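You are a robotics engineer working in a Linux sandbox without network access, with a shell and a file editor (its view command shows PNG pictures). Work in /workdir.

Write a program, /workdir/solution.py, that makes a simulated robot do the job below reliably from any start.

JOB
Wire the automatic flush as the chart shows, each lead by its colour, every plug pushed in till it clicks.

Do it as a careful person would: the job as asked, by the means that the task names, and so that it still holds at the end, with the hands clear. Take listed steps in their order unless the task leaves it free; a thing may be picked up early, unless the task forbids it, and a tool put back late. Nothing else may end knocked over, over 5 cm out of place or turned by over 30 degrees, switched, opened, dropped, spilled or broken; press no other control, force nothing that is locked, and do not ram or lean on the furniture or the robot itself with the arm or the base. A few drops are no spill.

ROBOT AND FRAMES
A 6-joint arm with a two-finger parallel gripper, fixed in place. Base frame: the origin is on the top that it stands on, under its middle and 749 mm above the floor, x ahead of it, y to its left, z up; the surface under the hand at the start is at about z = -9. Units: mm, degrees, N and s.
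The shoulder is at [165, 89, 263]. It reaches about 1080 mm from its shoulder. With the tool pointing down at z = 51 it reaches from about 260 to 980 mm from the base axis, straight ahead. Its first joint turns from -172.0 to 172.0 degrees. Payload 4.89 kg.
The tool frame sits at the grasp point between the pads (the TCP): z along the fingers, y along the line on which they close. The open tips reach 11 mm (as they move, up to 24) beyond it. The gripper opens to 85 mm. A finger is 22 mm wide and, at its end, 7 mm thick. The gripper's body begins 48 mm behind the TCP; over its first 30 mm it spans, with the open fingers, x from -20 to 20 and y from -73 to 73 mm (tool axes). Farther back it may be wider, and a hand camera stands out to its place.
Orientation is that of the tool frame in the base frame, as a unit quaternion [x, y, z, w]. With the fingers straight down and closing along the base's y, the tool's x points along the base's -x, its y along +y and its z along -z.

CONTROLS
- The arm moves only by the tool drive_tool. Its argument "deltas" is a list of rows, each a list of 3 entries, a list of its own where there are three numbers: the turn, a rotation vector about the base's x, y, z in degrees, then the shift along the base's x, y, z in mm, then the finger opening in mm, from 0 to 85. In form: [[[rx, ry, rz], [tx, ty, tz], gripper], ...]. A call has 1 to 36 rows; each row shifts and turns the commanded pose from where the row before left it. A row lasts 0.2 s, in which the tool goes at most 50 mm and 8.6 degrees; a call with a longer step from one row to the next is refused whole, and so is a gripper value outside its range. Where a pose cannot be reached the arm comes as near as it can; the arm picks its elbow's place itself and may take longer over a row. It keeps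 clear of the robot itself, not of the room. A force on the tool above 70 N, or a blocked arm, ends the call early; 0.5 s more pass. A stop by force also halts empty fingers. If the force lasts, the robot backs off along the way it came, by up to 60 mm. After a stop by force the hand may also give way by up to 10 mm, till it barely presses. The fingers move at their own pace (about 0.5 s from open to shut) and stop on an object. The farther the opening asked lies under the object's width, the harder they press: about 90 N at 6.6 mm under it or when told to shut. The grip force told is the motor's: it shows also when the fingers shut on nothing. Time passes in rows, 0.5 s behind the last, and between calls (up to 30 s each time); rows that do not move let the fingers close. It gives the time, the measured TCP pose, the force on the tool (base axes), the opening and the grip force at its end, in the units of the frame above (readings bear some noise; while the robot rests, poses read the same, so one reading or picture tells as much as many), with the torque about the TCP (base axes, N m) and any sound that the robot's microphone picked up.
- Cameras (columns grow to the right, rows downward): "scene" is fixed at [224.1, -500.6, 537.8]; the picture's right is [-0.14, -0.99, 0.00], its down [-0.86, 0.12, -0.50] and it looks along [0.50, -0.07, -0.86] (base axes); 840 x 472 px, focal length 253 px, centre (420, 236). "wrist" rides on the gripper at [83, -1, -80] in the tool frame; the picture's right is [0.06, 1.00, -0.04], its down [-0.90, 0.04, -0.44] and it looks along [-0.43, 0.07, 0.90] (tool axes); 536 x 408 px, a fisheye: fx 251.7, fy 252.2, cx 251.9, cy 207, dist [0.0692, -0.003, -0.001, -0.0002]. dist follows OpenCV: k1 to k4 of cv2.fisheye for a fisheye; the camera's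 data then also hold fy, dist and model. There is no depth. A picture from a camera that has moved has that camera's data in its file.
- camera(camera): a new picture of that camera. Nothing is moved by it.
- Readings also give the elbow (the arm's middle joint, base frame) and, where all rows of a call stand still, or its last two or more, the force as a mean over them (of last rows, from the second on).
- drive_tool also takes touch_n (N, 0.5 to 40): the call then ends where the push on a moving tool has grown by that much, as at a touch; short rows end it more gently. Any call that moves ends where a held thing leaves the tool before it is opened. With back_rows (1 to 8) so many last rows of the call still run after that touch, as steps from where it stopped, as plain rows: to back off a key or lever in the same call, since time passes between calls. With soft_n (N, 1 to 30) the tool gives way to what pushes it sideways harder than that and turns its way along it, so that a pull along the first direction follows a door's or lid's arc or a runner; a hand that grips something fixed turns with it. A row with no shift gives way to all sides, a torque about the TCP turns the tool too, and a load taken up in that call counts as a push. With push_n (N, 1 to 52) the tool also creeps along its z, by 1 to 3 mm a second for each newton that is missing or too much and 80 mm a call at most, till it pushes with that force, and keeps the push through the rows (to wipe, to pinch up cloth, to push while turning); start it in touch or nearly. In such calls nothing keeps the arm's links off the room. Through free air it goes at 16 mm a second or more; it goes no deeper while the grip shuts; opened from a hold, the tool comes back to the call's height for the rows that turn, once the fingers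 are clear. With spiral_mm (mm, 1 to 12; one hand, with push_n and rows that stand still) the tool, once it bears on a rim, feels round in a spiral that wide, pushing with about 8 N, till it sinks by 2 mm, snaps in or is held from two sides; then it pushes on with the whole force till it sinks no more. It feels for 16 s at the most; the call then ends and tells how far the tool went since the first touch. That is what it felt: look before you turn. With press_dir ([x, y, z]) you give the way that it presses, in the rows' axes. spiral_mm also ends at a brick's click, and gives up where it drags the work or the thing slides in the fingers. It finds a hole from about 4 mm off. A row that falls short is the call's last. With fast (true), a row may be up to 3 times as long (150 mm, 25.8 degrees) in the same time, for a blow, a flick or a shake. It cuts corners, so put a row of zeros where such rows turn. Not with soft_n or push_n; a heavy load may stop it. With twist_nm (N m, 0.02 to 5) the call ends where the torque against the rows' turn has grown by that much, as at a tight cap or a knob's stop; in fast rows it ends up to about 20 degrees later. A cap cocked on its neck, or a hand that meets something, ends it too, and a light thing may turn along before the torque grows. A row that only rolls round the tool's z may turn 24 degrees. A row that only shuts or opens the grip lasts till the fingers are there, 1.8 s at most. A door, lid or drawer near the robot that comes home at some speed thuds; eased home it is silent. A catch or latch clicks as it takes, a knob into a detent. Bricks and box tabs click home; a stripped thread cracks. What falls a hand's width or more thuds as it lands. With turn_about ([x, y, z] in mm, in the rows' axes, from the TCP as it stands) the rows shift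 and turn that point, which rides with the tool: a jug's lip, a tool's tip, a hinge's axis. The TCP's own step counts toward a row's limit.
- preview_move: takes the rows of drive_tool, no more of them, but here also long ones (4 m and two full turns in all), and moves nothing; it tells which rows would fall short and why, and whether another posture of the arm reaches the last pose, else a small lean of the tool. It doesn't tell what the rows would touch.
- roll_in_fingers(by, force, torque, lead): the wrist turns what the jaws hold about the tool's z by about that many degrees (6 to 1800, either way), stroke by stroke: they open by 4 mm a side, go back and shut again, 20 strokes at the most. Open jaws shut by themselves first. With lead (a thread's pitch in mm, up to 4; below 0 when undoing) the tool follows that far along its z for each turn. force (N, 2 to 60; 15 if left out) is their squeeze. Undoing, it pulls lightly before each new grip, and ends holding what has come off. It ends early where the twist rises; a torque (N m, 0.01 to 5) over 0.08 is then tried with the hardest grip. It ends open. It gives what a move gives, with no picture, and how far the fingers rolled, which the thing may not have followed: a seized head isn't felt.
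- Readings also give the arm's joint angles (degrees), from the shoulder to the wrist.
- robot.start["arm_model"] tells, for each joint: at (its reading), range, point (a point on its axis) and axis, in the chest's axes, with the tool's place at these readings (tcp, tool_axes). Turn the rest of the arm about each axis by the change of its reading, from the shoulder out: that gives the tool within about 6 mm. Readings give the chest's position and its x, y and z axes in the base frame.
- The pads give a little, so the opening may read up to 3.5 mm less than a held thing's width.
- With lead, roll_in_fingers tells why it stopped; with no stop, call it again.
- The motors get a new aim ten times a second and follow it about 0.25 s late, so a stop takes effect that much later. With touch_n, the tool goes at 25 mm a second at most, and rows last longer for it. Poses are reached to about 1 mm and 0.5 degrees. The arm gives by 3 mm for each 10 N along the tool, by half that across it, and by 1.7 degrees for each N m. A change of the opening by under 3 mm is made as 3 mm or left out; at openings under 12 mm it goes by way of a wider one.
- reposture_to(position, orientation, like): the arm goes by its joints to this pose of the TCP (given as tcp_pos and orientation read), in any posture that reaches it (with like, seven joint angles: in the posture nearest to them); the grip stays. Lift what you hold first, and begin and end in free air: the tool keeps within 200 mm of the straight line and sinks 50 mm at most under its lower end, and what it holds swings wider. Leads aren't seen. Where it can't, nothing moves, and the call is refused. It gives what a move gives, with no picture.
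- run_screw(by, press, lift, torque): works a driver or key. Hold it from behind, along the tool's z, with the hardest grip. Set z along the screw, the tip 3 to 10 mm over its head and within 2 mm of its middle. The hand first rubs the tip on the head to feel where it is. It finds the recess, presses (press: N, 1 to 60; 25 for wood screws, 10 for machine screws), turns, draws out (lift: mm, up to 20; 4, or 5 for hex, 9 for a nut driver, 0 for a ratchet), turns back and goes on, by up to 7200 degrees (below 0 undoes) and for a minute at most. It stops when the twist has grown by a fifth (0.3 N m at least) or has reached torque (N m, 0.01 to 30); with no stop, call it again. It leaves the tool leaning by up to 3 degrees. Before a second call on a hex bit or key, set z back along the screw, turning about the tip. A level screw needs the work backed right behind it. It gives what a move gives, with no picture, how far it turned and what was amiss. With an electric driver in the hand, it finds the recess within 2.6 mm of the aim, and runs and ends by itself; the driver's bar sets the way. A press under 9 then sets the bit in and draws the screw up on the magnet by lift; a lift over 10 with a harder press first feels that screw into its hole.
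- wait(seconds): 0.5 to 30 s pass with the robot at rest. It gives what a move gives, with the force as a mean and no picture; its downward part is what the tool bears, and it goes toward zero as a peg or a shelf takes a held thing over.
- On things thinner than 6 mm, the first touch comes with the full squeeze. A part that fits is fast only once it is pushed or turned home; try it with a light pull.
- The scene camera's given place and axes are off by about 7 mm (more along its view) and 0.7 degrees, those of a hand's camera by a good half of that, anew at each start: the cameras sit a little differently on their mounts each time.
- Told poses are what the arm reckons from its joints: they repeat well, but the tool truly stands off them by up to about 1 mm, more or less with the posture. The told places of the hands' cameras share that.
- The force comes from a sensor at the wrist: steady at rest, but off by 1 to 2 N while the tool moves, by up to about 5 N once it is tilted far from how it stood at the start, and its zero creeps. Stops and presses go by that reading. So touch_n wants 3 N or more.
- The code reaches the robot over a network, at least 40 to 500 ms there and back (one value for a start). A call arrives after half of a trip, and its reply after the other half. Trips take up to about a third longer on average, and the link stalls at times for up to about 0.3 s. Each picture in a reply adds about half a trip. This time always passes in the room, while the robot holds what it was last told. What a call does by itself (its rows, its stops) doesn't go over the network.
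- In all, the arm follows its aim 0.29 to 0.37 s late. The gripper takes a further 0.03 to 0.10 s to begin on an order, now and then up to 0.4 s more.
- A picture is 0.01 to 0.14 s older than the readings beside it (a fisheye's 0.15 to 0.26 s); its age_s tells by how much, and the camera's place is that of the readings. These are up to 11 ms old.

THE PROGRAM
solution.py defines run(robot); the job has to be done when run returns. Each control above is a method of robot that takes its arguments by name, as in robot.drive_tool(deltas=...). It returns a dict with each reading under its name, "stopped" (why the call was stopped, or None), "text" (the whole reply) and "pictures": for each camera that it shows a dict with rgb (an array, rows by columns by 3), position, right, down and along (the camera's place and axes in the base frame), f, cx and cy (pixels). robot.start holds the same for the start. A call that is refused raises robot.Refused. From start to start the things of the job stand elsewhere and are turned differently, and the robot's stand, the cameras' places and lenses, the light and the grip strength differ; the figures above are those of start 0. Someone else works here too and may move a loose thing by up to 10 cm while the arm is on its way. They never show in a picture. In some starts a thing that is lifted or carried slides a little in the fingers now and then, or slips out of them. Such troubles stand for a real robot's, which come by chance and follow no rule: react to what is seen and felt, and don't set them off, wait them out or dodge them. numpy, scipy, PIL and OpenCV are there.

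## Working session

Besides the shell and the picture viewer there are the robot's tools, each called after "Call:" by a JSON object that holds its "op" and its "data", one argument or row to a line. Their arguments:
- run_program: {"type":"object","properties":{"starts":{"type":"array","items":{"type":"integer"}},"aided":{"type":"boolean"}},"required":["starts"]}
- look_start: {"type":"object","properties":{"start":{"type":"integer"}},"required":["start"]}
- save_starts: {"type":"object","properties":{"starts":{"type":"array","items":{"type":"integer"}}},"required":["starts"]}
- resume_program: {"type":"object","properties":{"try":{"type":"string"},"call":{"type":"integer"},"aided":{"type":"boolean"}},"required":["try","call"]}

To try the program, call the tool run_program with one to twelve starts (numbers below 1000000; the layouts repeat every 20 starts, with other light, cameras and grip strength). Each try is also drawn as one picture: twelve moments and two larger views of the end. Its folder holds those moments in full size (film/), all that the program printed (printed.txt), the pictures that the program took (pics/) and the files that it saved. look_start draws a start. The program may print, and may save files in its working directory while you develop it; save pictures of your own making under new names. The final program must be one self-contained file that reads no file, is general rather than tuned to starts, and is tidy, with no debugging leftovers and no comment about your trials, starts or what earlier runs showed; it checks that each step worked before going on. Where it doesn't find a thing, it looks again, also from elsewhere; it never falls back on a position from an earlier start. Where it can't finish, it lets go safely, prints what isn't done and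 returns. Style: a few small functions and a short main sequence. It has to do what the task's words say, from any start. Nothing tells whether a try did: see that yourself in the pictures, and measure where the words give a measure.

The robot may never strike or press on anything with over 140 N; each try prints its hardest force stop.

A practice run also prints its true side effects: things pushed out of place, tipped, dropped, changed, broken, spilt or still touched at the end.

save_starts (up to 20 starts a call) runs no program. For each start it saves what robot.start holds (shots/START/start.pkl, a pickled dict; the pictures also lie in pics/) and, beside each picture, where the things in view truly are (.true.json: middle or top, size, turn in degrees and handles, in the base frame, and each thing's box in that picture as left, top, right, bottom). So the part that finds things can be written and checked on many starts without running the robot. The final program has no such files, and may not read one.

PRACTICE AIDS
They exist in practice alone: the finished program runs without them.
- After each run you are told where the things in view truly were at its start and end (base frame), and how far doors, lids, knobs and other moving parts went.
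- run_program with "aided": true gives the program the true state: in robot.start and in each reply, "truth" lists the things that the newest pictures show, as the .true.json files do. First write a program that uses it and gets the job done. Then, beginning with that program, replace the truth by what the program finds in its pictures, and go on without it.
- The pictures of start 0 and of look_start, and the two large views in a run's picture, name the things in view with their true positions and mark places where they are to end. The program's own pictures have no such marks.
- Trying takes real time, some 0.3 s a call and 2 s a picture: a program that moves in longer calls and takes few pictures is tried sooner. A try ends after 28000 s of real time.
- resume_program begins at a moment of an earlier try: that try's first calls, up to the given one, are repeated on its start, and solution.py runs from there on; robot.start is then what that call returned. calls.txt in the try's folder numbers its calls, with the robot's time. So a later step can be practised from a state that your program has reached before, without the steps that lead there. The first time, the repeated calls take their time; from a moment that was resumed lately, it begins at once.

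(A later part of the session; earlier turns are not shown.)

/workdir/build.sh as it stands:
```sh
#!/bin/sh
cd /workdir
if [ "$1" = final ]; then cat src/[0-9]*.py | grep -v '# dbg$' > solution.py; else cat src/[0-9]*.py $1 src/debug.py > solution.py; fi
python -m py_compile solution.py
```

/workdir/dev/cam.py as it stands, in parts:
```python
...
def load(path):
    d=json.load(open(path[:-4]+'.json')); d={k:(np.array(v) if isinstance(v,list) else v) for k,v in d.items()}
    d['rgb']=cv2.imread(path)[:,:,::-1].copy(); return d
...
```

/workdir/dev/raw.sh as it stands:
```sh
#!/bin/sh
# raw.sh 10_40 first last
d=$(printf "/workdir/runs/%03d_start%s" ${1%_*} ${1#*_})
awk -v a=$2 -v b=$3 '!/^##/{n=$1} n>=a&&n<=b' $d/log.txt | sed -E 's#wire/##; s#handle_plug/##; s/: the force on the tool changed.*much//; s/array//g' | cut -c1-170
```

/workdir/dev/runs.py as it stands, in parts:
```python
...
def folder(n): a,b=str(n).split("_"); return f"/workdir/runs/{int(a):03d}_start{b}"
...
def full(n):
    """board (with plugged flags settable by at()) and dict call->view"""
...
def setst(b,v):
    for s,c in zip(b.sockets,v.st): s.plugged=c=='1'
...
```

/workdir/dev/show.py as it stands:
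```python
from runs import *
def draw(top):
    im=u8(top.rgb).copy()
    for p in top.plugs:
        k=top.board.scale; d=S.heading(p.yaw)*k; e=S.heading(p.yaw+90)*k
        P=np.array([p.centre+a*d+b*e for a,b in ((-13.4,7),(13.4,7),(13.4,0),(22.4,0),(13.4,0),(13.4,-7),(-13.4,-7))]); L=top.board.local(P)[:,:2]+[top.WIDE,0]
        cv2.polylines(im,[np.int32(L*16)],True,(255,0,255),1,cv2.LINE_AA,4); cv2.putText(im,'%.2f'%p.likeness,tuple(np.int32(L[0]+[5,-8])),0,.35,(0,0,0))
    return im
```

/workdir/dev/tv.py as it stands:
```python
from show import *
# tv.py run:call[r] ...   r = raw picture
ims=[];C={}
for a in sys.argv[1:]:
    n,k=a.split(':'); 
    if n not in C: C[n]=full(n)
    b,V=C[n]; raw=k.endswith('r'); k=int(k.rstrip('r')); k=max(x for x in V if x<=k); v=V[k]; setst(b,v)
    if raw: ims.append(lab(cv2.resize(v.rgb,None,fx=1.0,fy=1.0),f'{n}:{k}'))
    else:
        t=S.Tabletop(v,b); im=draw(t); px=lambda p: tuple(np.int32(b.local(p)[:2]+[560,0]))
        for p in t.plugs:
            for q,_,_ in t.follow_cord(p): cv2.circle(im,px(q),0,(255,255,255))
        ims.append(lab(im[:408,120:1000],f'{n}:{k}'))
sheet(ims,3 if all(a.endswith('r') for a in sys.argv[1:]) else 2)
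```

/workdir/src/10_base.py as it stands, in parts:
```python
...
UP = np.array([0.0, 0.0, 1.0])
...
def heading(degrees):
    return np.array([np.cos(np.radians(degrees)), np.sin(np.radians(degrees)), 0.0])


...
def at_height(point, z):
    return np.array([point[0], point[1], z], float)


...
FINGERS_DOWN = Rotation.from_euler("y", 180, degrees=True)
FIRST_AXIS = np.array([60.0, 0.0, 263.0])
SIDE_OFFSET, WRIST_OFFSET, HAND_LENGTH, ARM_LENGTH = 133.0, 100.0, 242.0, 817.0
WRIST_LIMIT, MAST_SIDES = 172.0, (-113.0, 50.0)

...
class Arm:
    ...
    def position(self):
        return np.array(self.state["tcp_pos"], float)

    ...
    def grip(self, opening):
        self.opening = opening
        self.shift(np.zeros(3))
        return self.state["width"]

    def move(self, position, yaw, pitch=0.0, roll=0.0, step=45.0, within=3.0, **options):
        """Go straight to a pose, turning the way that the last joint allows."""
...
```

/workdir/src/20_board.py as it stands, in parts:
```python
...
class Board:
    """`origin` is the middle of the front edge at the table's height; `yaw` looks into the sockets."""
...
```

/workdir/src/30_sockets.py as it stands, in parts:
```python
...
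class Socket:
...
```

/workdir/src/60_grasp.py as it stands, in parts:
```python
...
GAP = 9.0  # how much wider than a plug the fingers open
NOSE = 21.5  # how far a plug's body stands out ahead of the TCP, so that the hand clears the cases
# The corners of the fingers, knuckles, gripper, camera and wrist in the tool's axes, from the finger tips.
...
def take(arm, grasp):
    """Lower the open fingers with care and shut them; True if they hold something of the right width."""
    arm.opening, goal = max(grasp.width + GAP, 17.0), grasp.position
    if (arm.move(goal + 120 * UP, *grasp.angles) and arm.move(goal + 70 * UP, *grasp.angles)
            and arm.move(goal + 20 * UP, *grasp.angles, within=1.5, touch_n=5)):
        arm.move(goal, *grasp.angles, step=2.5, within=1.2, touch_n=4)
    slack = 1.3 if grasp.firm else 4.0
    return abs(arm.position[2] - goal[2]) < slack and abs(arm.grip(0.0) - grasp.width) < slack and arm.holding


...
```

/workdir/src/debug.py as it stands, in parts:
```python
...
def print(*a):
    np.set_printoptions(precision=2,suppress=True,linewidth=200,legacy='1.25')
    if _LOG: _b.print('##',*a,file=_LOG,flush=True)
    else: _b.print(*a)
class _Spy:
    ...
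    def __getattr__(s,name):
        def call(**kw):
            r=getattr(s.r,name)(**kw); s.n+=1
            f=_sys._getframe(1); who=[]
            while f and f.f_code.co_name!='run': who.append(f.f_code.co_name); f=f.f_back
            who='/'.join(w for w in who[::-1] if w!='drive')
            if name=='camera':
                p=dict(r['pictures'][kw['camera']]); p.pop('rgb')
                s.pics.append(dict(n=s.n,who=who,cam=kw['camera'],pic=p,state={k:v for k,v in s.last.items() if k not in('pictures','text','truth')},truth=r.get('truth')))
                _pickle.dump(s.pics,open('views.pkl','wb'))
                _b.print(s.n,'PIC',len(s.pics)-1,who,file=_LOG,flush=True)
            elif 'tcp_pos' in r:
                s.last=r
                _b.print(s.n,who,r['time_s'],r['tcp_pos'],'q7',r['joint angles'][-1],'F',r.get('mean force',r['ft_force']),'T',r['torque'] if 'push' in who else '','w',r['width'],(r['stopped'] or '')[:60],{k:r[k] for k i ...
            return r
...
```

```bash
cd /workdir; for n in 10_44 11_40 11_41 11_43 11_45 11_47 11_49 11_53 11_55 12_42 12_46 12_50 12_51 12_52; do echo -n "$n: "; python dev/sm.py $n | grep -o 'n-\?[0-9.]* OK([^)]*)' | sed -E 's/ OK\(([0-9]+)N [^ ]* /:\1N:/; s/\)//' | tr '\n' ' '; echo; done
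```

```text
10_44: n19.5:17N:29.8>21.0 n19.25:15N:29.4>20.5 n19.5:13N:29.6>19.6 n18.0:15N:29.0>19.9 n19.5:17N:30.4>20.3 
11_40: n-1.25:22N:28.9>20.4 n-1.25:26N:28.5>20.4 n-0.75:57N:27.4>17.9 n-0.75:22N:30.1>20.6 n-0.25:25N:29.7>21.3 n-0.25:30N:29.2>21.3 n-0.5:24N:28.6>20.9 
11_41: n-2.75:8N:27.4>18.8 n-0.25:8N:26.3>21.8 n-2.25:10N:24.4>19.5 n-1.0:8N:27.0>21.0 n-2.5:19N:25.1>15.3 n-2.75:12N:22.8>19.4 n-1.75:8N:25.3>20.4 n-0.5:14N:27.4>20.8 
11_43: n-1.5:23N:29.1>20.2 n-0.5:20N:30.2>21.0 n-1.75:25N:28.6>19.8 n-1.25:30N:29.3>20.7 n0.25:15N:29.9>21.8 n-2.0:21N:27.6>19.4 n-0.25:19N:29.6>21.1 
11_45: n0.0:23N:31.0>21.6 n-2.0:24N:28.1>19.4 n-1.75:24N:28.7>20.1 n-2.0:43N:28.7>19.8 n-0.75:32N:28.4>20.4 n-0.25:25N:29.2>20.9 n-0.75:24N:29.8>20.7 
11_47: n-2.25:14N:30.4>20.3 n-1.75:13N:30.9>21.3 n-3.75:12N:27.9>18.8 n-0.5:15N:27.9>22.1 n0.25:14N:30.2>21.9 n-0.5:10N:30.9>21.4 n2.25:8N:31.4>22.4 n-2.5:8N:28.5>20.7 
11_49: n-1.5:20N:28.9>20.3 n-0.75:26N:30.6>20.9 n-1.25:14N:30.0>20.7 n-1.0:16N:30.9>21.5 n-1.75:17N:29.2>20.0 n-1.25:23N:30.7>20.8 n-1.25:15N:30.1>20.1 n-1.25:16N:30.4>20.7 
11_53: n-2.5:26N:27.1>19.4 n-1.75:21N:31.3>21.1 n-1.75:35N:29.5>20.3 n-1.0:27N:29.6>20.7 n-2.0:22N:29.9>19.8 n-2.0:20N:28.4>20.1 n-3.0:20N:28.0>19.5 n-1.5:19N:28.8>21.1 
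11_55: n0.0:25N:30.0>20.7 n-0.25:24N:27.9>20.8 n-1.0:34N:28.5>19.6 n-0.25:38N:28.7>20.6 n-0.25:36N:29.3>20.6 n1.0:43N:30.5>21.6 n-0.75:31N:28.1>20.4 n0.25:21N:29.8>21.1 
12_42: n-1.0:29N:27.4>19.6 n-1.5:28N:30.9>20.8 n-1.5:29N:28.8>20.2 n-1.5:25N:29.5>20.1 n0.0:24N:28.7>20.4 n-1.0:30N:28.1>20.1 n-2.75:30N:28.9>19.6 
12_46: n-1.5:39N:28.4>19.8 n0.75:37N:29.4>21.1 n0.0:25N:30.6>21.3 n0.5:24N:31.0>21.8 n-0.5:38N:29.9>21.4 n0.0:35N:30.8>21.2 n0.0:44N:29.9>20.6 
12_50: n-0.25:28N:29.4>21.8 n-0.75:25N:31.4>21.7 n-2.75:15N:27.1>19.2 n-2.25:24N:28.9>19.1 n-2.5:18N:29.1>19.7 n-2.5:25N:28.9>19.7 n-1.75:22N:28.6>20.4 n1.25:29N:31.1>21.9 
12_51: n-1.5:17N:28.4>20.5 n-1.0:23N:29.9>20.8 n-0.75:18N:28.9>20.8 n-1.0:14N:31.1>21.4 n-1.75:12N:29.2>20.2 n-3.0:22N:28.1>18.9 n-1.75:16N:29.2>21.1 n-0.75:12N:30.2>21.2 
12_52: n0.5:14N:31.1>21.8 n1.25:18N:31.4>21.7 n-1.0:14N:29.7>20.5 n0.5:18N:29.4>21.2 n-1.0:12N:29.3>20.1 n-1.75:21N:29.0>19.2 
```

```bash
cd /workdir; grep -E '^(285|286|287|396) ' runs/012_start42/log.txt | cut -c1-420; dev/raw.sh 12_40 540 555; dev/raw.sh 12_52 724 737; dev/raw.sh 12_45 172 187; cd dev; python tv.py 12_46:302 12_52:720 12_52:737 12_40:555 12_45:168 12_42:281
```

```text
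285 wire/handle_plug/take/move 633.1 [41.7, -463.4, 141.5] q7 17.9 F [0.4, -0.3, -0.2] T  w 23.6  
286 wire/handle_plug/take/move 634.5 [40.8, -463.3, 91.8] q7 17.7 F [0.4, -0.2, 0.4] T  w 23.6  
287 wire/handle_plug/take/move 636.0 [40.9, -463.3, 74.7] q7 17.2 F [-0.1, -0.1, -0.1] T  w 23.6  {'out of reach, approached as far as the arm can': "row 1 (row 1: the arm would meet the robot's body; short by 8.0 mm and 0.0 degrees)"}
396 wire/overview/look_from/move 890.6 [52.8, -428.8, 298.4] q7 4.3 F [0.0, -0.3, -0.3] T  w 23.6  {'out of reach, approached as far as the arm can': "row 2 (row 2: the arm would meet the robot's body; short by 5.0 mm and 2.0 degrees)"}
540 plug_in/insert/push_home/shift 952.4 [611.2, -356.5, 62.7] q7 40.1 F [-5.9, 47.8, 5.4] T [0.75, 0.04, -0.03] w 13.2  
541 plug_in/insert/push_home/shift 953.6 [611.2, -356.7, 62.9] q7 39.9 F [-4.3, 52.8, 4.2] T [0.93, 0.05, -0.02] w 13.2  
542 plug_in/insert/push_home/shift 954.8 [611.4, -357.0, 62.8] q7 39.7 F [-5.6, 60.0, 3.5] T [1.11, 0.06, -0.03] w 13.2  
## push False force 60.4 touch [-71.94  27.92  69.72] end [-69.86  24.16  72.32]
543 plug_in/insert/push_home/shift 956.6 [611.0, -356.1, 61.9] q7 40.3 F [2.4, 6.4, -9.7] T [0.35, -0.1, 0.11] w 13.2  
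544 plug_in/insert/shift 958.2 [609.3, -346.6, 66.6] q7 41.5 F [0.0, -0.6, -0.2] T  w 13.2  
545 plug_in/insert/shift 959.8 [608.8, -336.5, 84.7] q7 42.1 F [-0.6, -0.5, 0.0] T  w 13.2  
546 plug_in/insert/shift 963.4 [603.3, -266.2, 84.4] q7 46.7 F [-0.7, -0.5, -0.6] T  w 13.2  
547 lay_down/move 964.5 [603.7, -266.3, 77.5] q7 46.7 F [-0.3, -0.4, 0.9] T  w 13.2  
548 lay_down/move 971.8 [757.1, -216.1, 76.8] q7 57.6 F [-1.4, -1.1, 0.1] T  w 13.2  
549 lay_down/move 974.5 [757.0, -216.0, 28.6] q7 57.6 F [-0.5, -0.2, 0.2] T  w 13.2  
550 lay_down/move 976.3 [757.6, -216.2, 18.4] q7 57.6 F [-0.2, -0.2, 0.5] T  w 13.2  
551 let_go/grip/shift 977.5 [757.6, -216.2, 18.3] q7 57.6 F [-0.39, -0.12, 0.43] T  w 22.4  
552 let_go/shift 989.3 [757.4, -216.1, 289.7] q7 57.6 F [-0.1, -0.3, -0.6] T  w 22.4  
## RESULT yellow False 01000000 989.3
553 overview/look_from/move 992.1 [315.5, -282.7, 320.4] q7 15.5 F [0.3, 0.5, 0.1] T  w 22.4  {'heard': 'thud'}
554 overview/look_from/shift 993.1 [315.5, -282.8, 320.4] q7 15.5 F [-0.1, 0.19, 0.18] T  w 22.4  
555 PIC 37 overview/look_from/look
## seen [('red', -169.0, 234.0, -65, 1.15), ('red', -202.0, 283.0, -75, 1.13), ('yellow', 113.0, 171.0, -66, 1.24), ('green', -152.0, 214.0, -95, 1.09), ('blue', 60.0, 27
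724 take/move 1529.6 [569.8, -226.6, 141.7] q7 153.1 F [-0.4, 0.8, -0.2] T  w 16.3  
725 take/move 1530.8 [569.3, -227.7, 93.1] q7 152.6 F [-0.9, 1.5, -0.1] T  w 16.3  
726 take/move 1533.6 [569.0, -227.5, 42.7] q7 153.3 F [-0.8, 1.9, -0.3] T  w 16.3  
727 take/move 1536.0 [569.1, -227.6, 23.0] q7 153.3 F [-0.5, 1.3, -0.3] T  w 16.3  
728 take/grip/shift 1537.2 [569.0, -227.7, 23.1] q7 153.1 F [-0.57, 1.08, 0.08] T  w 0.7  
729 lay_down/move 1540.4 [569.1, -227.6, 82.4] q7 153.1 F [-0.9, 1.4, -0.4] T  w 0.7  
730 lay_down/move 1549.7 [777.2, -192.4, 83.4] q7 165.9 F [-1.0, 0.4, -0.4] T  w 0.7  
731 lay_down/move 1552.4 [776.8, -193.1, 34.4] q7 165.8 F [-0.6, 0.9, 0.3] T  w 0.7  
732 lay_down/move 1554.2 [776.7, -193.1, 24.3] q7 165.8 F [-0.7, 0.7, 0.4] T  w 0.7  
733 let_go/grip/shift 1555.6 [776.7, -193.1, 24.3] q7 165.8 F [-0.69, 1.16, 0.22] T  w 22.8  
734 let_go/shift 1567.4 [776.6, -193.2, 297.7] q7 165.8 F [-0.8, 0.9, -0.7] T  w 22.8  
## RESULT yellow False 11011101 1567.4
735 overview/look_from/move 1571.0 [551.9, -240.6, 328.7] q7 45.5 F [0.2, 0.3, -0.4] T  w 22.3  {'heard': 'thud'}
736 overview/look_from/shift 1572.0 [552.0, -240.6, 328.5] q7 45.6 F [-0.28, 0.59, -0.71] T  w 22.3  
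737 PIC 69 overview/look_from/look
## seen [('yellow', -176.0, 100.0, -27, 1.12), ('blue', -148.0, 174.0, 134, 1.26)]
172 take/move 346.7 [293.8, -895.1, 144.8] q7 -44.2 F [0.1, 0.5, 0.2] T  w 17.1  
173 take/move 347.8 [292.7, -894.5, 95.1] q7 -44.5 F [0.2, -0.1, 0.8] T  w 17.1  
174 take/move 350.5 [293.5, -894.1, 45.2] q7 -44.3 F [0.1, 0.0, 0.1] T  w 17.1  
175 take/move 352.9 [293.5, -894.1, 25.5] q7 -44.9 F [0.4, 0.0, 0.5] T  w 17.1  
176 take/grip/shift 354.0 [293.5, -894.1, 25.4] q7 -44.9 F [0.33, -0.02, 0.63] T  w 2.4  
177 lay_down/move 357.2 [292.9, -894.8, 85.8] q7 -45.0 F [0.1, 0.3, -0.7] T  w 2.4  
178 lay_down/move 372.7 [51.4, -612.1, 84.1] q7 -67.0 F [0.3, -0.3, 0.2] T  w 2.4  
179 lay_down/move 375.3 [51.6, -611.9, 37.1] q7 -66.9 F [-0.3, 0.0, 0.4] T  w 2.4  
180 lay_down/move 377.1 [51.6, -612.2, 26.8] q7 -66.9 F [0.2, -0.3, 0.4] T  w 2.4  
181 let_go/grip/shift 378.2 [51.6, -612.2, 26.9] q7 -66.9 F [0.23, -0.07, 0.53] T  w 22.5  
182 let_go/shift 389.8 [51.4, -611.3, 298.0] q7 -67.0 F [0.6, 0.0, -0.4] T  w 22.5  
## RESULT green False 00001000 389.8
183 overview/look_from/move 392.1 [258.2, -558.6, 328.6] q7 -77.9 F [-0.9, 0.4, -0.7] T  w 22.5  
184 overview/look_from/shift 393.0 [257.9, -558.9, 328.8] q7 -77.9 F [-0.99, 0.35, -0.61] T  w 22.5  
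185 PIC 28 overview/look_from/look
## seen [('red', -197.0, 234.0, -67, 1.27), ('red', -179.0, 133.0, -68, 1.26), ('yellow', 9.0, 123.0, -33, 1.2), ('yellow', -16.0, 137.0, -39, 1.05), ('green', -112.0, 11
186 close_up/look_from/move 397.2 [309.3, -567.7, 142.8] q7 -77.7 F [-0.1, 0.5, 0.5] T  w 22.5  {'heard': 'thud'}
187 close_up/look_from/shift 398.1 [309.0, -567.7, 143.2] q7 -77.7 F [-0.24, 0.46, 0.46] T  w 22.5  
```

View /workdir/pics/a.jpg

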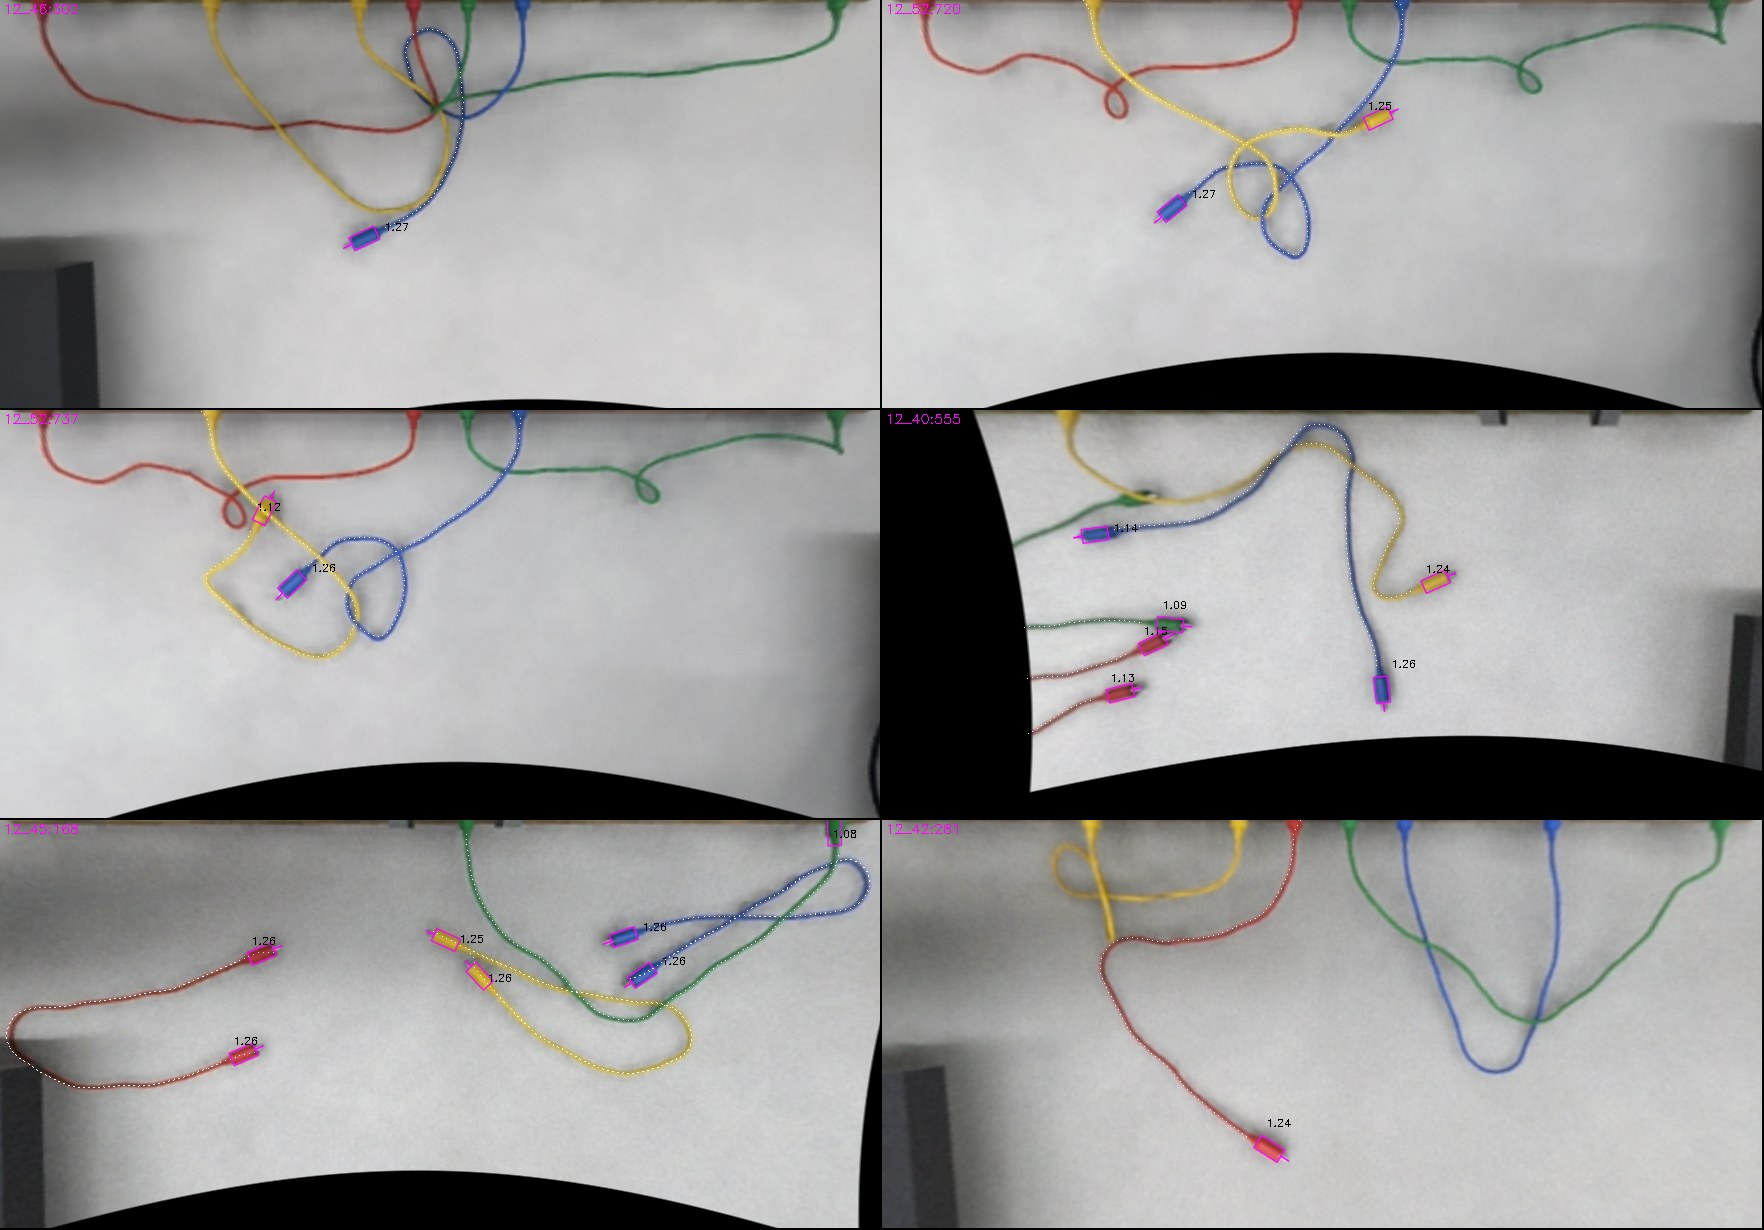

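```bash
cd /workdir/dev; python tv.py 12_45:185r 12_45:171r 12_52:723r 12_40:470r 12_52:319r 12_46:305r; ls ../runs/012_start45/film | head -20; python - <<'E'
import pickle
s=pickle.load(open('/workdir/shots/2/start.pkl','rb'))
print(s['arm_model']); print(s['tcp_pos'],s['joint angles'],s['elbow'],s['chest position'])
E
```

```text
00_0s.png
01_46s.png
02_82s.png
03_154s.png
04_251s.png
05_373s.png
06_576s.png
07_761s.png
08_939s.png
09_1166s.png
10_1380s.png
11_1694s.png
{'at': [-57.3, 13.58, 0.0, 91.56, 105.18, 89.95, -57.33], 'range': [[-170.0, 170.0], [-95.0, 112.0], [0.0, 0.0], [2.0, 164.0], [-66.0, 273.0], [-170.0, 170.0], [-175.0, 175.0]], 'point': [[60.0, 0.0, 0.0], [176.1, 74.5, 0.0], [176.1, 74.5, 0.0], [119.8, -80.2, 413.2], [324.2, -398.6, 310.8], [431.1, -330.0, 310.8], [485.2, -414.2, 210.8]], 'axis': [[0.0, 0.0, 1.0], [0.8415, 0.5402, 0.0], [0.0, 0.0, 0.0], [0.8415, 0.5402, 0.0], [-0.8415, -0.5402, 0.0], [-0.5402, 0.8415, -0.0007], [0.0011, -0.0001, -1.0]], 'slides': [False, False, False, False, False, False, False], 'tcp': [485.4, -414.2, 68.8], 'tool_axes': [[-1.0, -0.0005, -0.0011], [-0.0005, 1.0, -0.0001], [0.0011, -0.0001, -1.0]]}
[485.4, -414.3, 331.8] [-57.3, 13.6, 0.0, 91.6, 105.2, 90.0, -57.3] [119.8, -80.0, 675.9] [-0.0, -0.2, 262.9]
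```

View /workdir/pics/a.jpg

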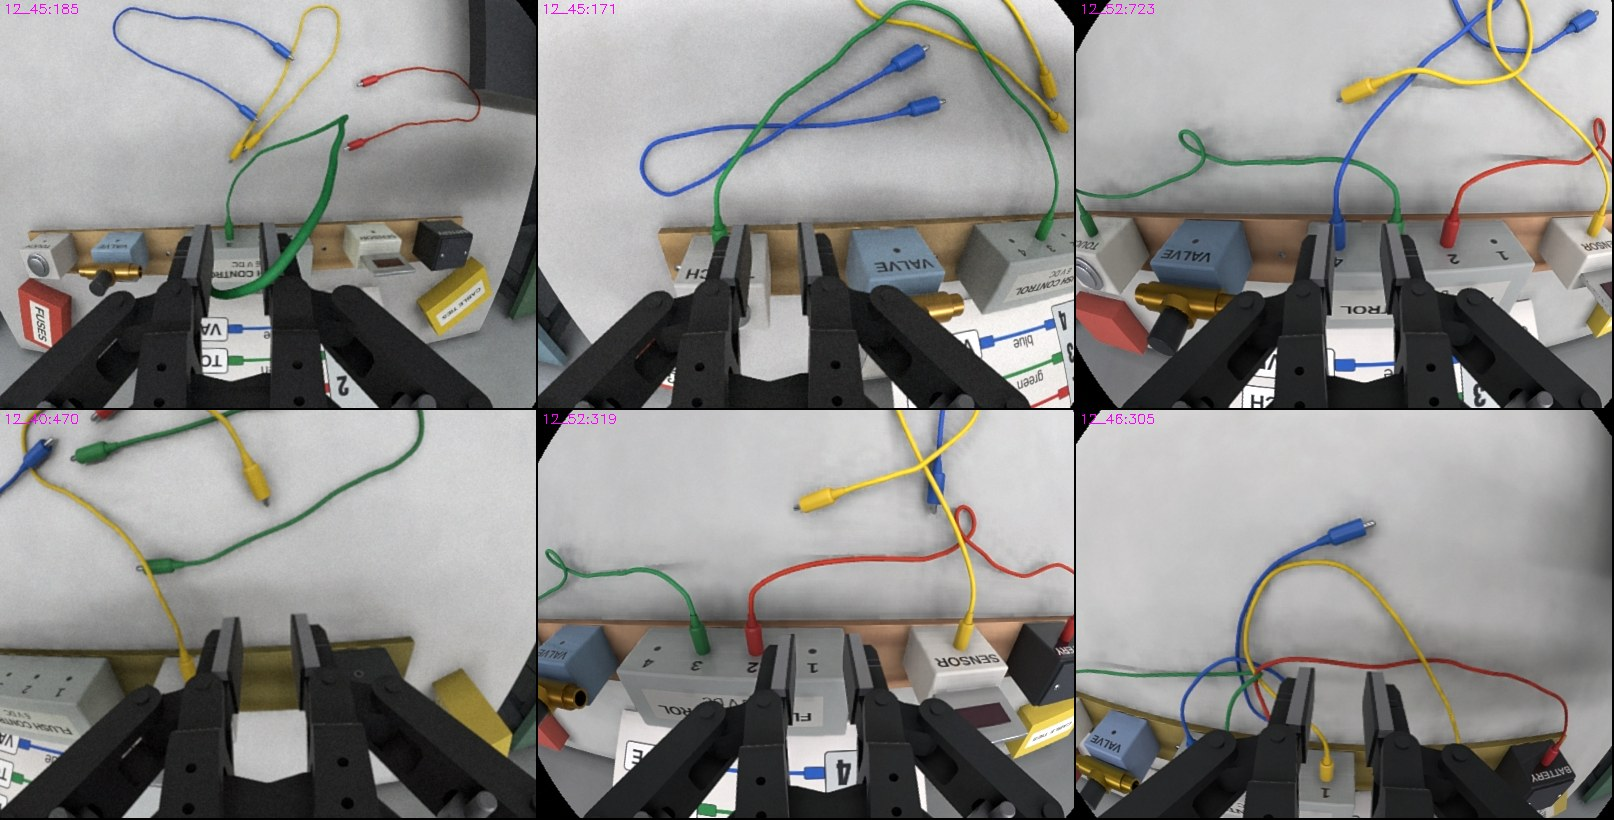

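```bash
cd /workdir; cat > src/t_probe.py <<'E'
def run(robot):
    import re
    arm = Arm(robot)
    out = []
    for z in (20, 140, 330):
        line = []
        for ahead in (320, 400, 470, 560, 700):
            def at(q): return at_height(FIRST_AXIS + ahead * heading(q) + SIDE_OFFSET * heading(q + 90), z)
            qs = list(range(-90, -122, -1))
            pts = [arm.position] + [at(q) for q in qs]
            r = robot.preview_move(deltas=[[[0, 0, 0], [float(x) for x in b - a], 85] for a, b in zip(pts, pts[1:])])
            m = re.search(r'rows? (\d+)', r['text'])
            line.append(qs[int(m.group(1)) - 1] if m else None)
        out.append(line)
    _b.print(out)
    print(r['text'])
E
./build.sh src/t_probe.py
cat > dev/mkres.py <<'E'
"""mkres.py 12_46 200 'body code'  -> src/t_resume.py, built"""
from runs import *
import subprocess,textwrap
n,k,body=sys.argv[1],int(sys.argv[2]),sys.argv[3]
b,V=full(n); v=V[max(x for x in V if x<=k)]; setst(b,v)
m=pickle.load(open(folder(n)+'/board.pkl','rb'))['mount']
tcp=np.array(v.rec['state']['tcp_pos']); eye,gaze=v.tool.inv().apply([v.picture['position']-tcp,v.picture['along']])
A=lambda a:'np.array(%r)'%[float(x) for x in a]
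src=f'''
def run(robot):
    arm = Arm.__new__(Arm); arm.robot, arm.state = robot, robot.start
    arm.mount_error, arm.eye, arm.gaze = {A(m)}, {A(eye)}, {A(gaze)}
    arm.opening = 0.0 if robot.start['gripper_force'] > 12 else robot.start['width']
    board = Board({A(b.origin)}, {float(b.yaw)}, {float(b.length)}, {float(b.scale)}, ({''.join(f"Socket({A(s.position)}, {s.colour!r}, {bool(s.plugged)}), " for s in b.sockets)}))
'''+textwrap.indent(body,'    ')+'\n'
open('/workdir/src/t_resume.py','w').write(src); subprocess.run(['/workdir/build.sh','src/t_resume.py'])
E
python dev/sm.py 12_46 | grep OK | cut -c1-120
```

```text
70 yellow 18 82 80 131 0 0 True 0 to 2 w14.0 n-1.5 OK(39N 0.5,-0.6 28.4>19.8) 
100 yellow -36 196 68 131 0 0 True 0 to 1 w13.7 n0.75 OK(37N 0.6,-1.0 29.4>21.1) 
145 red -69 158 -85 132 0 0 True 0 to 3 w14.0 n0.0 OK(25N -0.0,-0.5 30.6>21.3) 
172 red -75 278 -134 132 0 0 True 0 to 0 w14.0 n0.5 OK(24N 0.2,0.0 31.0>21.8) 
199 green 86 236 -104 131 0 0 True 0 to 4 w14.0 n-0.5 OK(38N 0.1,0.1 29.9>21.4) 
245 green 14 127 -129 131 0 0 True 0 to 7 w14.0 n0.0 OK(35N 0.1,-0.5 30.8>21.2) 
275 blue -90 306 100 131 0 0 True 0 to 5 w14.0 n0.0 OK(44N -0.1,-0.5 29.9>20.6) 
```

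Call:
{"op": "run_program", "data": {
  "starts": [42,43,45,46,50,40,47,53],
  "aided": true
}}

```text
start 42: the program ran to its end; ended at 4 s after 15 calls; force stops 0; side effects: none; picture: runs/015_start42/film.png
truly, at the start (base frame, mm): yellow lead middle [235.0, -647.0, -1.0]; yellow plug middle [144.0, -533.0, 3.0], turned 28.0 degrees; yellow plug middle [191.0, -508.0, 3.0], turned -152.0 degrees; red lead middle [139.0, -309.0, -1.0]; red plug middle [64.0, -445.0, 3.0], turned -24.0 degrees; red plug middle [176.0, -455.0, 3.0], turned 178.0 degrees; green lead middle [289.0, -374.0, -1.0]; green plug middle [279.0, -489.0, 3.0], turned -20.0 degrees; green plug middle [254.0, -534.0, 3.0], turned 161.0 degrees; blue lead middle [220.0, -722.0, 0.0]; blue plug middle [219.0, -597.0, 3.0], turned -27.0 degrees; blue plug middle [280.0, -573.0, 3.0], turned -30.0 degrees
truly, at the end (base frame, mm): yellow lead middle [235.0, -647.0, -1.0]; yellow plug middle [144.0, -533.0, 3.0], turned 28.0 degrees; yellow plug middle [191.0, -508.0, 3.0], turned -152.0 degrees; red lead middle [139.0, -309.0, -1.0]; red plug middle [64.0, -445.0, 3.0], turned -24.0 degrees; red plug middle [176.0, -455.0, 3.0], turned 178.0 degrees; green lead middle [289.0, -374.0, -1.0]; green plug middle [279.0, -489.0, 3.0], turned -20.0 degrees; green plug middle [254.0, -534.0, 3.0], turned 161.0 degrees; blue lead middle [220.0, -722.0, 0.0]; blue plug middle [219.0, -597.0, 3.0], turned -27.0 degrees; blue plug middle [280.0, -573.0, 3.0], turned -30.0 degrees
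[[-90, -90, -112, -116, None], [-90, -90, -115, -110, -116], [-90, -90, -90, -115, -112]]

start 43: the program ran to its end; ended at 4 s after 15 calls; force stops 0; side effects: none; picture: runs/015_start43/film.png
truly, at the start (base frame, mm): yellow lead middle [81.0, -628.0, 1.0]; yellow plug middle [141.0, -499.0, 5.0], turned -63.0 degrees; yellow plug middle [244.0, -602.0, 5.0], turned -93.0 degrees; red lead middle [94.0, -314.0, 1.0]; red plug middle [72.0, -467.0, 5.0], turned 21.0 degrees; red plug middle [124.0, -441.0, 5.0], turned -13.0 degrees; green lead middle [335.0, -313.0, 1.0]; green plug middle [311.0, -392.0, 5.0], turned -2.0 degrees; green plug middle [295.0, -483.0, 5.0], turned 134.0 degrees; blue lead middle [295.0, -775.0, 1.0]; blue plug middle [257.0, -635.0, 5.0], turned -159.0 degrees; blue plug middle [351.0, -634.0, 5.0], turned -10.0 degrees; wiring chart middle [594.0, -476.0, 127.0], turned -87.0 degrees
truly, at the end (base frame, mm): yellow lead middle [81.0, -628.0, 1.0]; yellow plug middle [141.0, -499.0, 5.0], turned -63.0 degrees; yellow plug middle [244.0, -602.0, 5.0], turned -93.0 degrees; red lead middle [94.0, -314.0, 1.0]; red plug middle [72.0, -467.0, 5.0], turned 21.0 degrees; red plug middle [124.0, -441.0, 5.0], turned -13.0 degrees; green lead middle [335.0, -313.0, 1.0]; green plug middle [311.0, -392.0, 5.0], turned -2.0 degrees; green plug middle [295.0, -483.0, 5.0], turned 134.0 degrees; blue lead middle [295.0, -775.0, 1.0]; blue plug middle [257.0, -635.0, 5.0], turned -159.0 degrees; blue plug middle [351.0, -634.0, 5.0], turned -10.0 degrees; wiring chart middle [594.0, -476.0, 127.0], turned -87.0 degrees
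[[-107, -109, -112, -116, None], [-108, -111, -115, -110, -116], [-109, -108, -115, -115, -112]]

start 45: the program ran to its end; ended at 2 s after 15 calls; force stops 0; side effects: none; picture: runs/015_start45/film.png
truly, at the start (base frame, mm): yellow lead middle [172.0, -681.0, 2.0]; yellow plug middle [183.0, -535.0, 6.0], turned -9.0 degrees; yellow plug middle [260.0, -561.0, 6.0], turned 152.0 degrees; red lead middle [170.0, -233.0, 2.0]; red plug middle [148.0, -358.0, 6.0], turned -157.0 degrees; red plug middle [250.0, -380.0, 6.0], turned -157.0 degrees; green lead middle [316.0, -336.0, 2.0]; green plug middle [277.0, -431.0, 6.0], turned -165.0 degrees; green plug middle [285.0, -505.0, 6.0], turned 161.0 degrees; blue lead middle [335.0, -842.0, 3.0]; blue plug middle [334.0, -691.0, 6.0], turned -53.0 degrees; blue plug middle [332.0, -719.0, 6.0], turned 18.0 degrees; wiring chart middle [618.0, -524.0, 137.0], turned -92.0 degrees
truly, at the end (base frame, mm): yellow lead middle [172.0, -681.0, 2.0]; yellow plug middle [183.0, -535.0, 6.0], turned -9.0 degrees; yellow plug middle [260.0, -561.0, 6.0], turned 152.0 degrees; red lead middle [170.0, -233.0, 2.0]; red plug middle [148.0, -358.0, 6.0], turned -157.0 degrees; red plug middle [250.0, -380.0, 6.0], turned -157.0 degrees; green lead middle [316.0, -336.0, 2.0]; green plug middle [277.0, -431.0, 6.0], turned -165.0 degrees; green plug middle [285.0, -505.0, 6.0], turned 161.0 degrees; blue lead middle [335.0, -842.0, 3.0]; blue plug middle [334.0, -691.0, 6.0], turned -53.0 degrees; blue plug middle [332.0, -719.0, 6.0], turned 18.0 degrees; wiring chart middle [618.0, -524.0, 137.0], turned -92.0 degrees
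[[-107, -109, -112, -116, None], [-108, -111, -115, -110, -116], [-109, -108, -115, -115, -112]]

start 46: the program ran to its end; ended at 2 s after 15 calls; force stops 0; side effects: none; picture: runs/015_start46/film.png
truly, at the start (base frame, mm): yellow lead middle [236.0, -645.0, 3.0]; yellow plug middle [194.0, -475.0, 6.0], turned 5.0 degrees; yellow plug middle [303.0, -537.0, 6.0], turned -11.0 degrees; red lead middle [226.0, -283.0, 2.0]; red plug middle [156.0, -392.0, 6.0], turned -38.0 degrees; red plug middle [231.0, -444.0, 6.0], turned -179.0 degrees; green lead middle [311.0, -300.0, 2.0]; green plug middle [264.0, -450.0, 6.0], turned -1.0 degrees; green plug middle [330.0, -432.0, 6.0], turned -19.0 degrees; blue lead middle [241.0, -810.0, 3.0]; blue plug middle [242.0, -666.0, 6.0], turned -161.0 degrees; blue plug middle [266.0, -678.0, 7.0], turned -56.0 degrees
truly, at the end (base frame, mm): yellow lead middle [236.0, -645.0, 3.0]; yellow plug middle [194.0, -475.0, 6.0], turned 5.0 degrees; yellow plug middle [303.0, -537.0, 6.0], turned -11.0 degrees; red lead middle [226.0, -283.0, 2.0]; red plug middle [156.0, -392.0, 6.0], turned -38.0 degrees; red plug middle [231.0, -444.0, 6.0], turned -179.0 degrees; green lead middle [311.0, -300.0, 2.0]; green plug middle [264.0, -450.0, 6.0], turned -1.0 degrees; green plug middle [330.0, -432.0, 6.0], turned -19.0 degrees; blue lead middle [241.0, -810.0, 3.0]; blue plug middle [242.0, -666.0, 6.0], turned -161.0 degrees; blue plug middle [266.0, -678.0, 7.0], turned -56.0 degrees
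[[-107, -109, -112, -116, None], [-108, -111, -115, -110, -116], [-109, -108, -115, -115, -112]]

start 50: the program ran to its end; ended at 4 s after 15 calls; force stops 0; side effects: none; picture: runs/015_start50/film.png
truly, at the start (base frame, mm): yellow lead middle [56.0, -740.0, -2.0]; yellow plug middle [107.0, -609.0, 2.0], turned -26.0 degrees; yellow plug middle [152.0, -631.0, 2.0], turned -56.0 degrees; red lead middle [77.0, -307.0, -2.0]; red plug middle [120.0, -427.0, 2.0], turned -132.0 degrees; red plug middle [171.0, -432.0, 2.0], turned -148.0 degrees; green lead middle [261.0, -344.0, -2.0]; green plug middle [241.0, -488.0, 2.0], turned 3.0 degrees; green plug middle [293.0, -486.0, 2.0], turned -178.0 degrees; blue lead middle [269.0, -738.0, -2.0]; blue plug middle [204.0, -590.0, 2.0], turned -170.0 degrees; blue plug middle [326.0, -604.0, 2.0], turned -179.0 degrees; wiring chart middle [619.0, -452.0, 128.0], turned -89.0 degrees; carton of cable ties middle [558.0, -44.0, 19.0], turned 119.0 degrees
truly, at the end (base frame, mm): yellow lead middle [56.0, -740.0, -2.0]; yellow plug middle [107.0, -609.0, 2.0], turned -26.0 degrees; yellow plug middle [152.0, -631.0, 2.0], turned -56.0 degrees; red lead middle [77.0, -307.0, -2.0]; red plug middle [120.0, -427.0, 2.0], turned -132.0 degrees; red plug middle [171.0, -432.0, 2.0], turned -148.0 degrees; green lead middle [261.0, -344.0, -2.0]; green plug middle [241.0, -488.0, 2.0], turned 3.0 degrees; green plug middle [293.0, -486.0, 2.0], turned -178.0 degrees; blue lead middle [269.0, -738.0, -2.0]; blue plug middle [204.0, -590.0, 2.0], turned -170.0 degrees; blue plug middle [326.0, -604.0, 2.0], turned -179.0 degrees; wiring chart middle [619.0, -452.0, 128.0], turned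 -89.0 degrees; carton of cable ties middle [558.0, -44.0, 19.0], turned 119.0 degrees
[[-107, -109, -112, -116, None], [-108, -111, -115, -110, -116], [-109, -108, -115, -115, -112]]

start 40: the program ran to its end; ended at 3 s after 15 calls; force stops 0; side effects: none; picture: runs/015_start40/film.png
truly, at the start (base frame, mm): yellow lead middle [425.0, -259.0, -6.0]; yellow plug middle [571.0, -254.0, -2.0], turned -98.0 degrees; yellow plug middle [563.0, -305.0, -2.0], turned 81.0 degrees; red lead middle [839.0, -68.0, -6.0]; red plug middle [723.0, -91.0, -2.0], turned -72.0 degrees; red plug middle [693.0, -143.0, -2.0], turned -59.0 degrees; green lead middle [831.0, -187.0, -6.0]; green plug middle [673.0, -179.0, -2.0], turned -82.0 degrees; green plug middle [720.0, -279.0, -2.0], turned -85.0 degrees; blue lead middle [306.0, -193.0, -5.0]; blue plug middle [432.0, -158.0, -2.0], turned -124.0 degrees; blue plug middle [455.0, -256.0, -2.0], turned 90.0 degrees; wiring chart middle [517.0, -591.0, 115.0], turned 179.0 degrees
truly, at the end (base frame, mm): yellow lead middle [425.0, -259.0, -6.0]; yellow plug middle [571.0, -254.0, -2.0], turned -98.0 degrees; yellow plug middle [563.0, -305.0, -2.0], turned 81.0 degrees; red lead middle [839.0, -68.0, -6.0]; red plug middle [723.0, -91.0, -2.0], turned -72.0 degrees; red plug middle [693.0, -143.0, -2.0], turned -59.0 degrees; green lead middle [831.0, -187.0, -6.0]; green plug middle [673.0, -179.0, -2.0], turned -82.0 degrees; green plug middle [720.0, -279.0, -2.0], turned -85.0 degrees; blue lead middle [306.0, -193.0, -5.0]; blue plug middle [432.0, -158.0, -2.0], turned -124.0 degrees; blue plug middle [455.0, -256.0, -2.0], turned 90.0 degrees; wiring chart middle [517.0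, -591.0, 115.0], turned 179.0 degrees
[[-107, -109, -112, -116, None], [-108, -111, -115, -110, -116], [-109, -108, -115, -115, -112]]

start 47: the program ran to its end; ended at 4 s after 15 calls; force stops 0; side effects: none; picture: runs/015_start47/film.png
truly, at the start (base frame, mm): yellow lead middle [188.0, -709.0, -6.0]; yellow plug middle [84.0, -614.0, -2.0], turned -126.0 degrees; yellow plug middle [183.0, -550.0, -2.0], turned 12.0 degrees; red lead middle [204.0, -328.0, -6.0]; red plug middle [130.0, -425.0, -2.0], turned -179.0 degrees; red plug middle [180.0, -488.0, -2.0], turned -45.0 degrees; green lead middle [271.0, -411.0, -5.0]; green plug middle [284.0, -487.0, -2.0], turned 38.0 degrees; green plug middle [250.0, -589.0, -2.0], turned -179.0 degrees; blue lead middle [209.0, -833.0, -5.0]; blue plug middle [259.0, -706.0, -2.0], turned -62.0 degrees; blue plug middle [346.0, -750.0, -2.0], turned -35.0 degrees; carton of cable ties middle [607.0, -61.0, 50.0], turned -80.0 degrees; wiring chart middle [608.0, -543.0, 122.0], turned -90.0 degrees
truly, at the end (base frame, mm): yellow lead middle [188.0, -709.0, -6.0]; yellow plug middle [84.0, -614.0, -2.0], turned -126.0 degrees; yellow plug middle [183.0, -550.0, -2.0], turned 12.0 degrees; red lead middle [204.0, -328.0, -6.0]; red plug middle [130.0, -425.0, -2.0], turned -179.0 degrees; red plug middle [180.0, -488.0, -2.0], turned -45.0 degrees; green lead middle [271.0, -411.0, -5.0]; green plug middle [284.0, -487.0, -2.0], turned 38.0 degrees; green plug middle [250.0, -589.0, -2.0], turned -179.0 degrees; blue lead middle [209.0, -833.0, -5.0]; blue plug middle [259.0, -706.0, -2.0], turned -62.0 degrees; blue plug middle [346.0, -750.0, -2.0], turned -35.0 degrees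; carton of cable ties middle [607.0, -61.0, 50.0], turned -80.0 degrees; wiring chart middle [608.0, -543.0, 122.0], turned -90.0 degrees
[[-107, -109, -112, -116, None], [-108, -111, -115, -110, -116], [-109, -108, -115, -115, -112]]

start 53: the program ran to its end; ended at 2 s after 15 calls; force stops 0; side effects: none; picture: runs/015_start53/film.png
truly, at the start (base frame, mm): yellow lead middle [448.0, -267.0, -3.0]; yellow plug middle [550.0, -162.0, 1.0], turned -161.0 degrees; yellow plug middle [581.0, -204.0, 1.0], turned 125.0 degrees; red lead middle [744.0, -52.0, -4.0]; red plug middle [613.0, -118.0, 1.0], turned 117.0 degrees; red plug middle [627.0, -129.0, 1.0], turned 117.0 degrees; green lead middle [917.0, -302.0, -4.0]; green plug middle [767.0, -329.0, 1.0], turned 87.0 degrees; blue lead middle [425.0, -222.0, -2.0]; blue plug middle [562.0, -277.0, 0.0], turned 60.0 degrees; blue plug middle [520.0, -322.0, 1.0], turned 73.0 degrees
truly, at the end (base frame, mm): yellow lead middle [448.0, -267.0, -3.0]; yellow plug middle [550.0, -162.0, 1.0], turned -161.0 degrees; yellow plug middle [581.0, -204.0, 1.0], turned 125.0 degrees; red lead middle [744.0, -52.0, -4.0]; red plug middle [613.0, -118.0, 1.0], turned 117.0 degrees; red plug middle [627.0, -129.0, 1.0], turned 117.0 degrees; green lead middle [917.0, -302.0, -4.0]; green plug middle [767.0, -329.0, 1.0], turned 87.0 degrees; blue lead middle [425.0, -222.0, -2.0]; blue plug middle [562.0, -277.0, 0.0], turned 60.0 degrees; blue plug middle [520.0, -322.0, 1.0], turned 73.0 degrees
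[[-107, -109, -112, -116, None], [-108, -111, -115, -110, -116], [-109, -108, -115, -115, -112]]
```

```bash
cd /workdir; python - <<'E'
def sub(p,a,b):
    s=open(p).read(); assert a in s,a; open(p,'w').write(s.replace(a,b))
sub('src/10_base.py','(-113.0, 50.0)','(-106.0, 50.0)')
sub('src/debug.py',"r['torque'] if 'push' in who else ''","((Rotation.from_quat(r['orientation'])*FINGERS_DOWN.inv()).as_euler('ZXY',degrees=True)[[0,2,1]]*[1,-1,1]).round(1).tolist() if 'push' in who else '','g',round(r['gripper_force'])")
sub('src/60_grasp.py','''        arm.move(goal, *grasp.angles, step=2.5, within=1.2, touch_n=4)
    slack''','''        arm.move(goal + grasp.firm * STROKE * UP, *grasp.angles, step=2.5, within=1.2, touch_n=4)
        if grasp.firm and arm.position[2] < goal[2] + STROKE + 1.3:
            arm.grip(grasp.width - 1.8)
            arm.move(goal, *grasp.angles, step=2.0, within=1.2, touch_n=25)
    slack''')
sub('src/60_grasp.py','''NOSE = 21.5''','''STROKE = 7.5  # how far the fingers stroke down a plug's sides, to lay it flat where its cord lifts it
NOSE = 21.5''')
E
cd dev; python mkres.py 12_46 272 'top = overview(arm, board); handle_plug(arm, board, top, next_plug(top, dict.fromkeys(COLOURS,0)), 0)'
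```

```text
(no output)
```

Call:
{"op": "resume_program", "data": {
  "try": "012_start46",
  "call": 272,
  "aided": true
}}

```text
start 46: the program ran to its end; ended at 635 s after 16 calls; force stops 0; side effects: none; picture: runs/016_start46/film.png
truly, at the start (base frame, mm): yellow lead middle [236.0, -645.0, 3.0]; yellow plug middle [194.0, -475.0, 6.0], turned 5.0 degrees; yellow plug middle [303.0, -537.0, 6.0], turned -11.0 degrees; red lead middle [226.0, -283.0, 2.0]; red plug middle [156.0, -392.0, 6.0], turned -38.0 degrees; red plug middle [231.0, -444.0, 6.0], turned -179.0 degrees; green lead middle [311.0, -300.0, 2.0]; green plug middle [264.0, -450.0, 6.0], turned -1.0 degrees; green plug middle [330.0, -432.0, 6.0], turned -19.0 degrees; blue lead middle [241.0, -810.0, 3.0]; blue plug middle [242.0, -666.0, 6.0], turned -161.0 degrees; blue plug middle [266.0, -678.0, 7.0], turned -56.0 degrees
truly, at the end (base frame, mm): yellow lead middle [259.0, -430.0, 21.0]; yellow plug middle [382.0, -316.0, 50.0], turned -88.0 degrees; yellow plug middle [376.0, -447.0, 50.0], turned -83.0 degrees; red lead middle [288.0, -351.0, 28.0]; red plug middle [388.0, -166.0, 50.0], turned 81.0 degrees; red plug middle [374.0, -496.0, 50.0], turned -118.0 degrees; green lead middle [301.0, -660.0, 30.0]; green plug middle [371.0, -545.0, 51.0], turned -81.0 degrees; blue lead middle [82.0, -566.0, 3.0]; blue plug middle [159.0, -458.0, 6.0], turned -40.0 degrees; blue plug middle [84.0, -419.0, 6.0], turned 8.0 degrees
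```

```bash
cd /workdir; dev/raw.sh 16_46 6 60
```

```text
6 PIC 1 close_up/look_from/look
## plug ('blue', ([-90.43, 306.5 ]), 100.85899009790035, 132) ((0, 0), True, 0.0) to 5
7 take/move 609.4 [85.1, -425.6, 146.3] q7 156.5 F [-0.7, -0.1, 0.8] T  g 0 w 23.0  
8 take/move 610.6 [85.8, -425.3, 95.1] q7 156.7 F [-0.7, 0.0, 0.8] T  g 0 w 23.0  
9 take/move 613.5 [86.1, -425.1, 44.2] q7 156.7 F [-1.0, 0.2, 0.8] T  g 0 w 23.0  
10 take/move 615.3 [85.1, -426.1, 33.1] q7 156.9 F [-0.1, -0.4, -0.5] T  g 0 w 23.0  
11 take/grip/shift 616.5 [85.1, -426.1, 33.0] q7 156.9 F [-0.19, -0.48, -0.42] T  g 0 w 11.9  
12 take/move 618.3 [85.8, -426.1, 29.9] q7 157.0 F [-1.4, 0.2, 12.9] T  g 6 w 13.7  
13 take/move 620.4 [85.6, -426.1, 28.8] q7 156.3 F [0.3, 0.8, 22.3] T  g 16 w 14.0  
14 take/move 621.6 [85.8, -426.2, 28.7] q7 156.6 F [0.4, 1.5, 32.6] T  g 16 w 14.0  
15 let_go/grip/shift 623.7 [85.8, -426.2, 28.6] q7 156.6 F [-0.69, -0.51, -0.16] T  g 0 w 23.0  
16 let_go/shift 635.3 [85.6, -423.6, 286.0] q7 156.5 F [-0.9, 0.0, 0.2] T  g 0 w 23.0  
```

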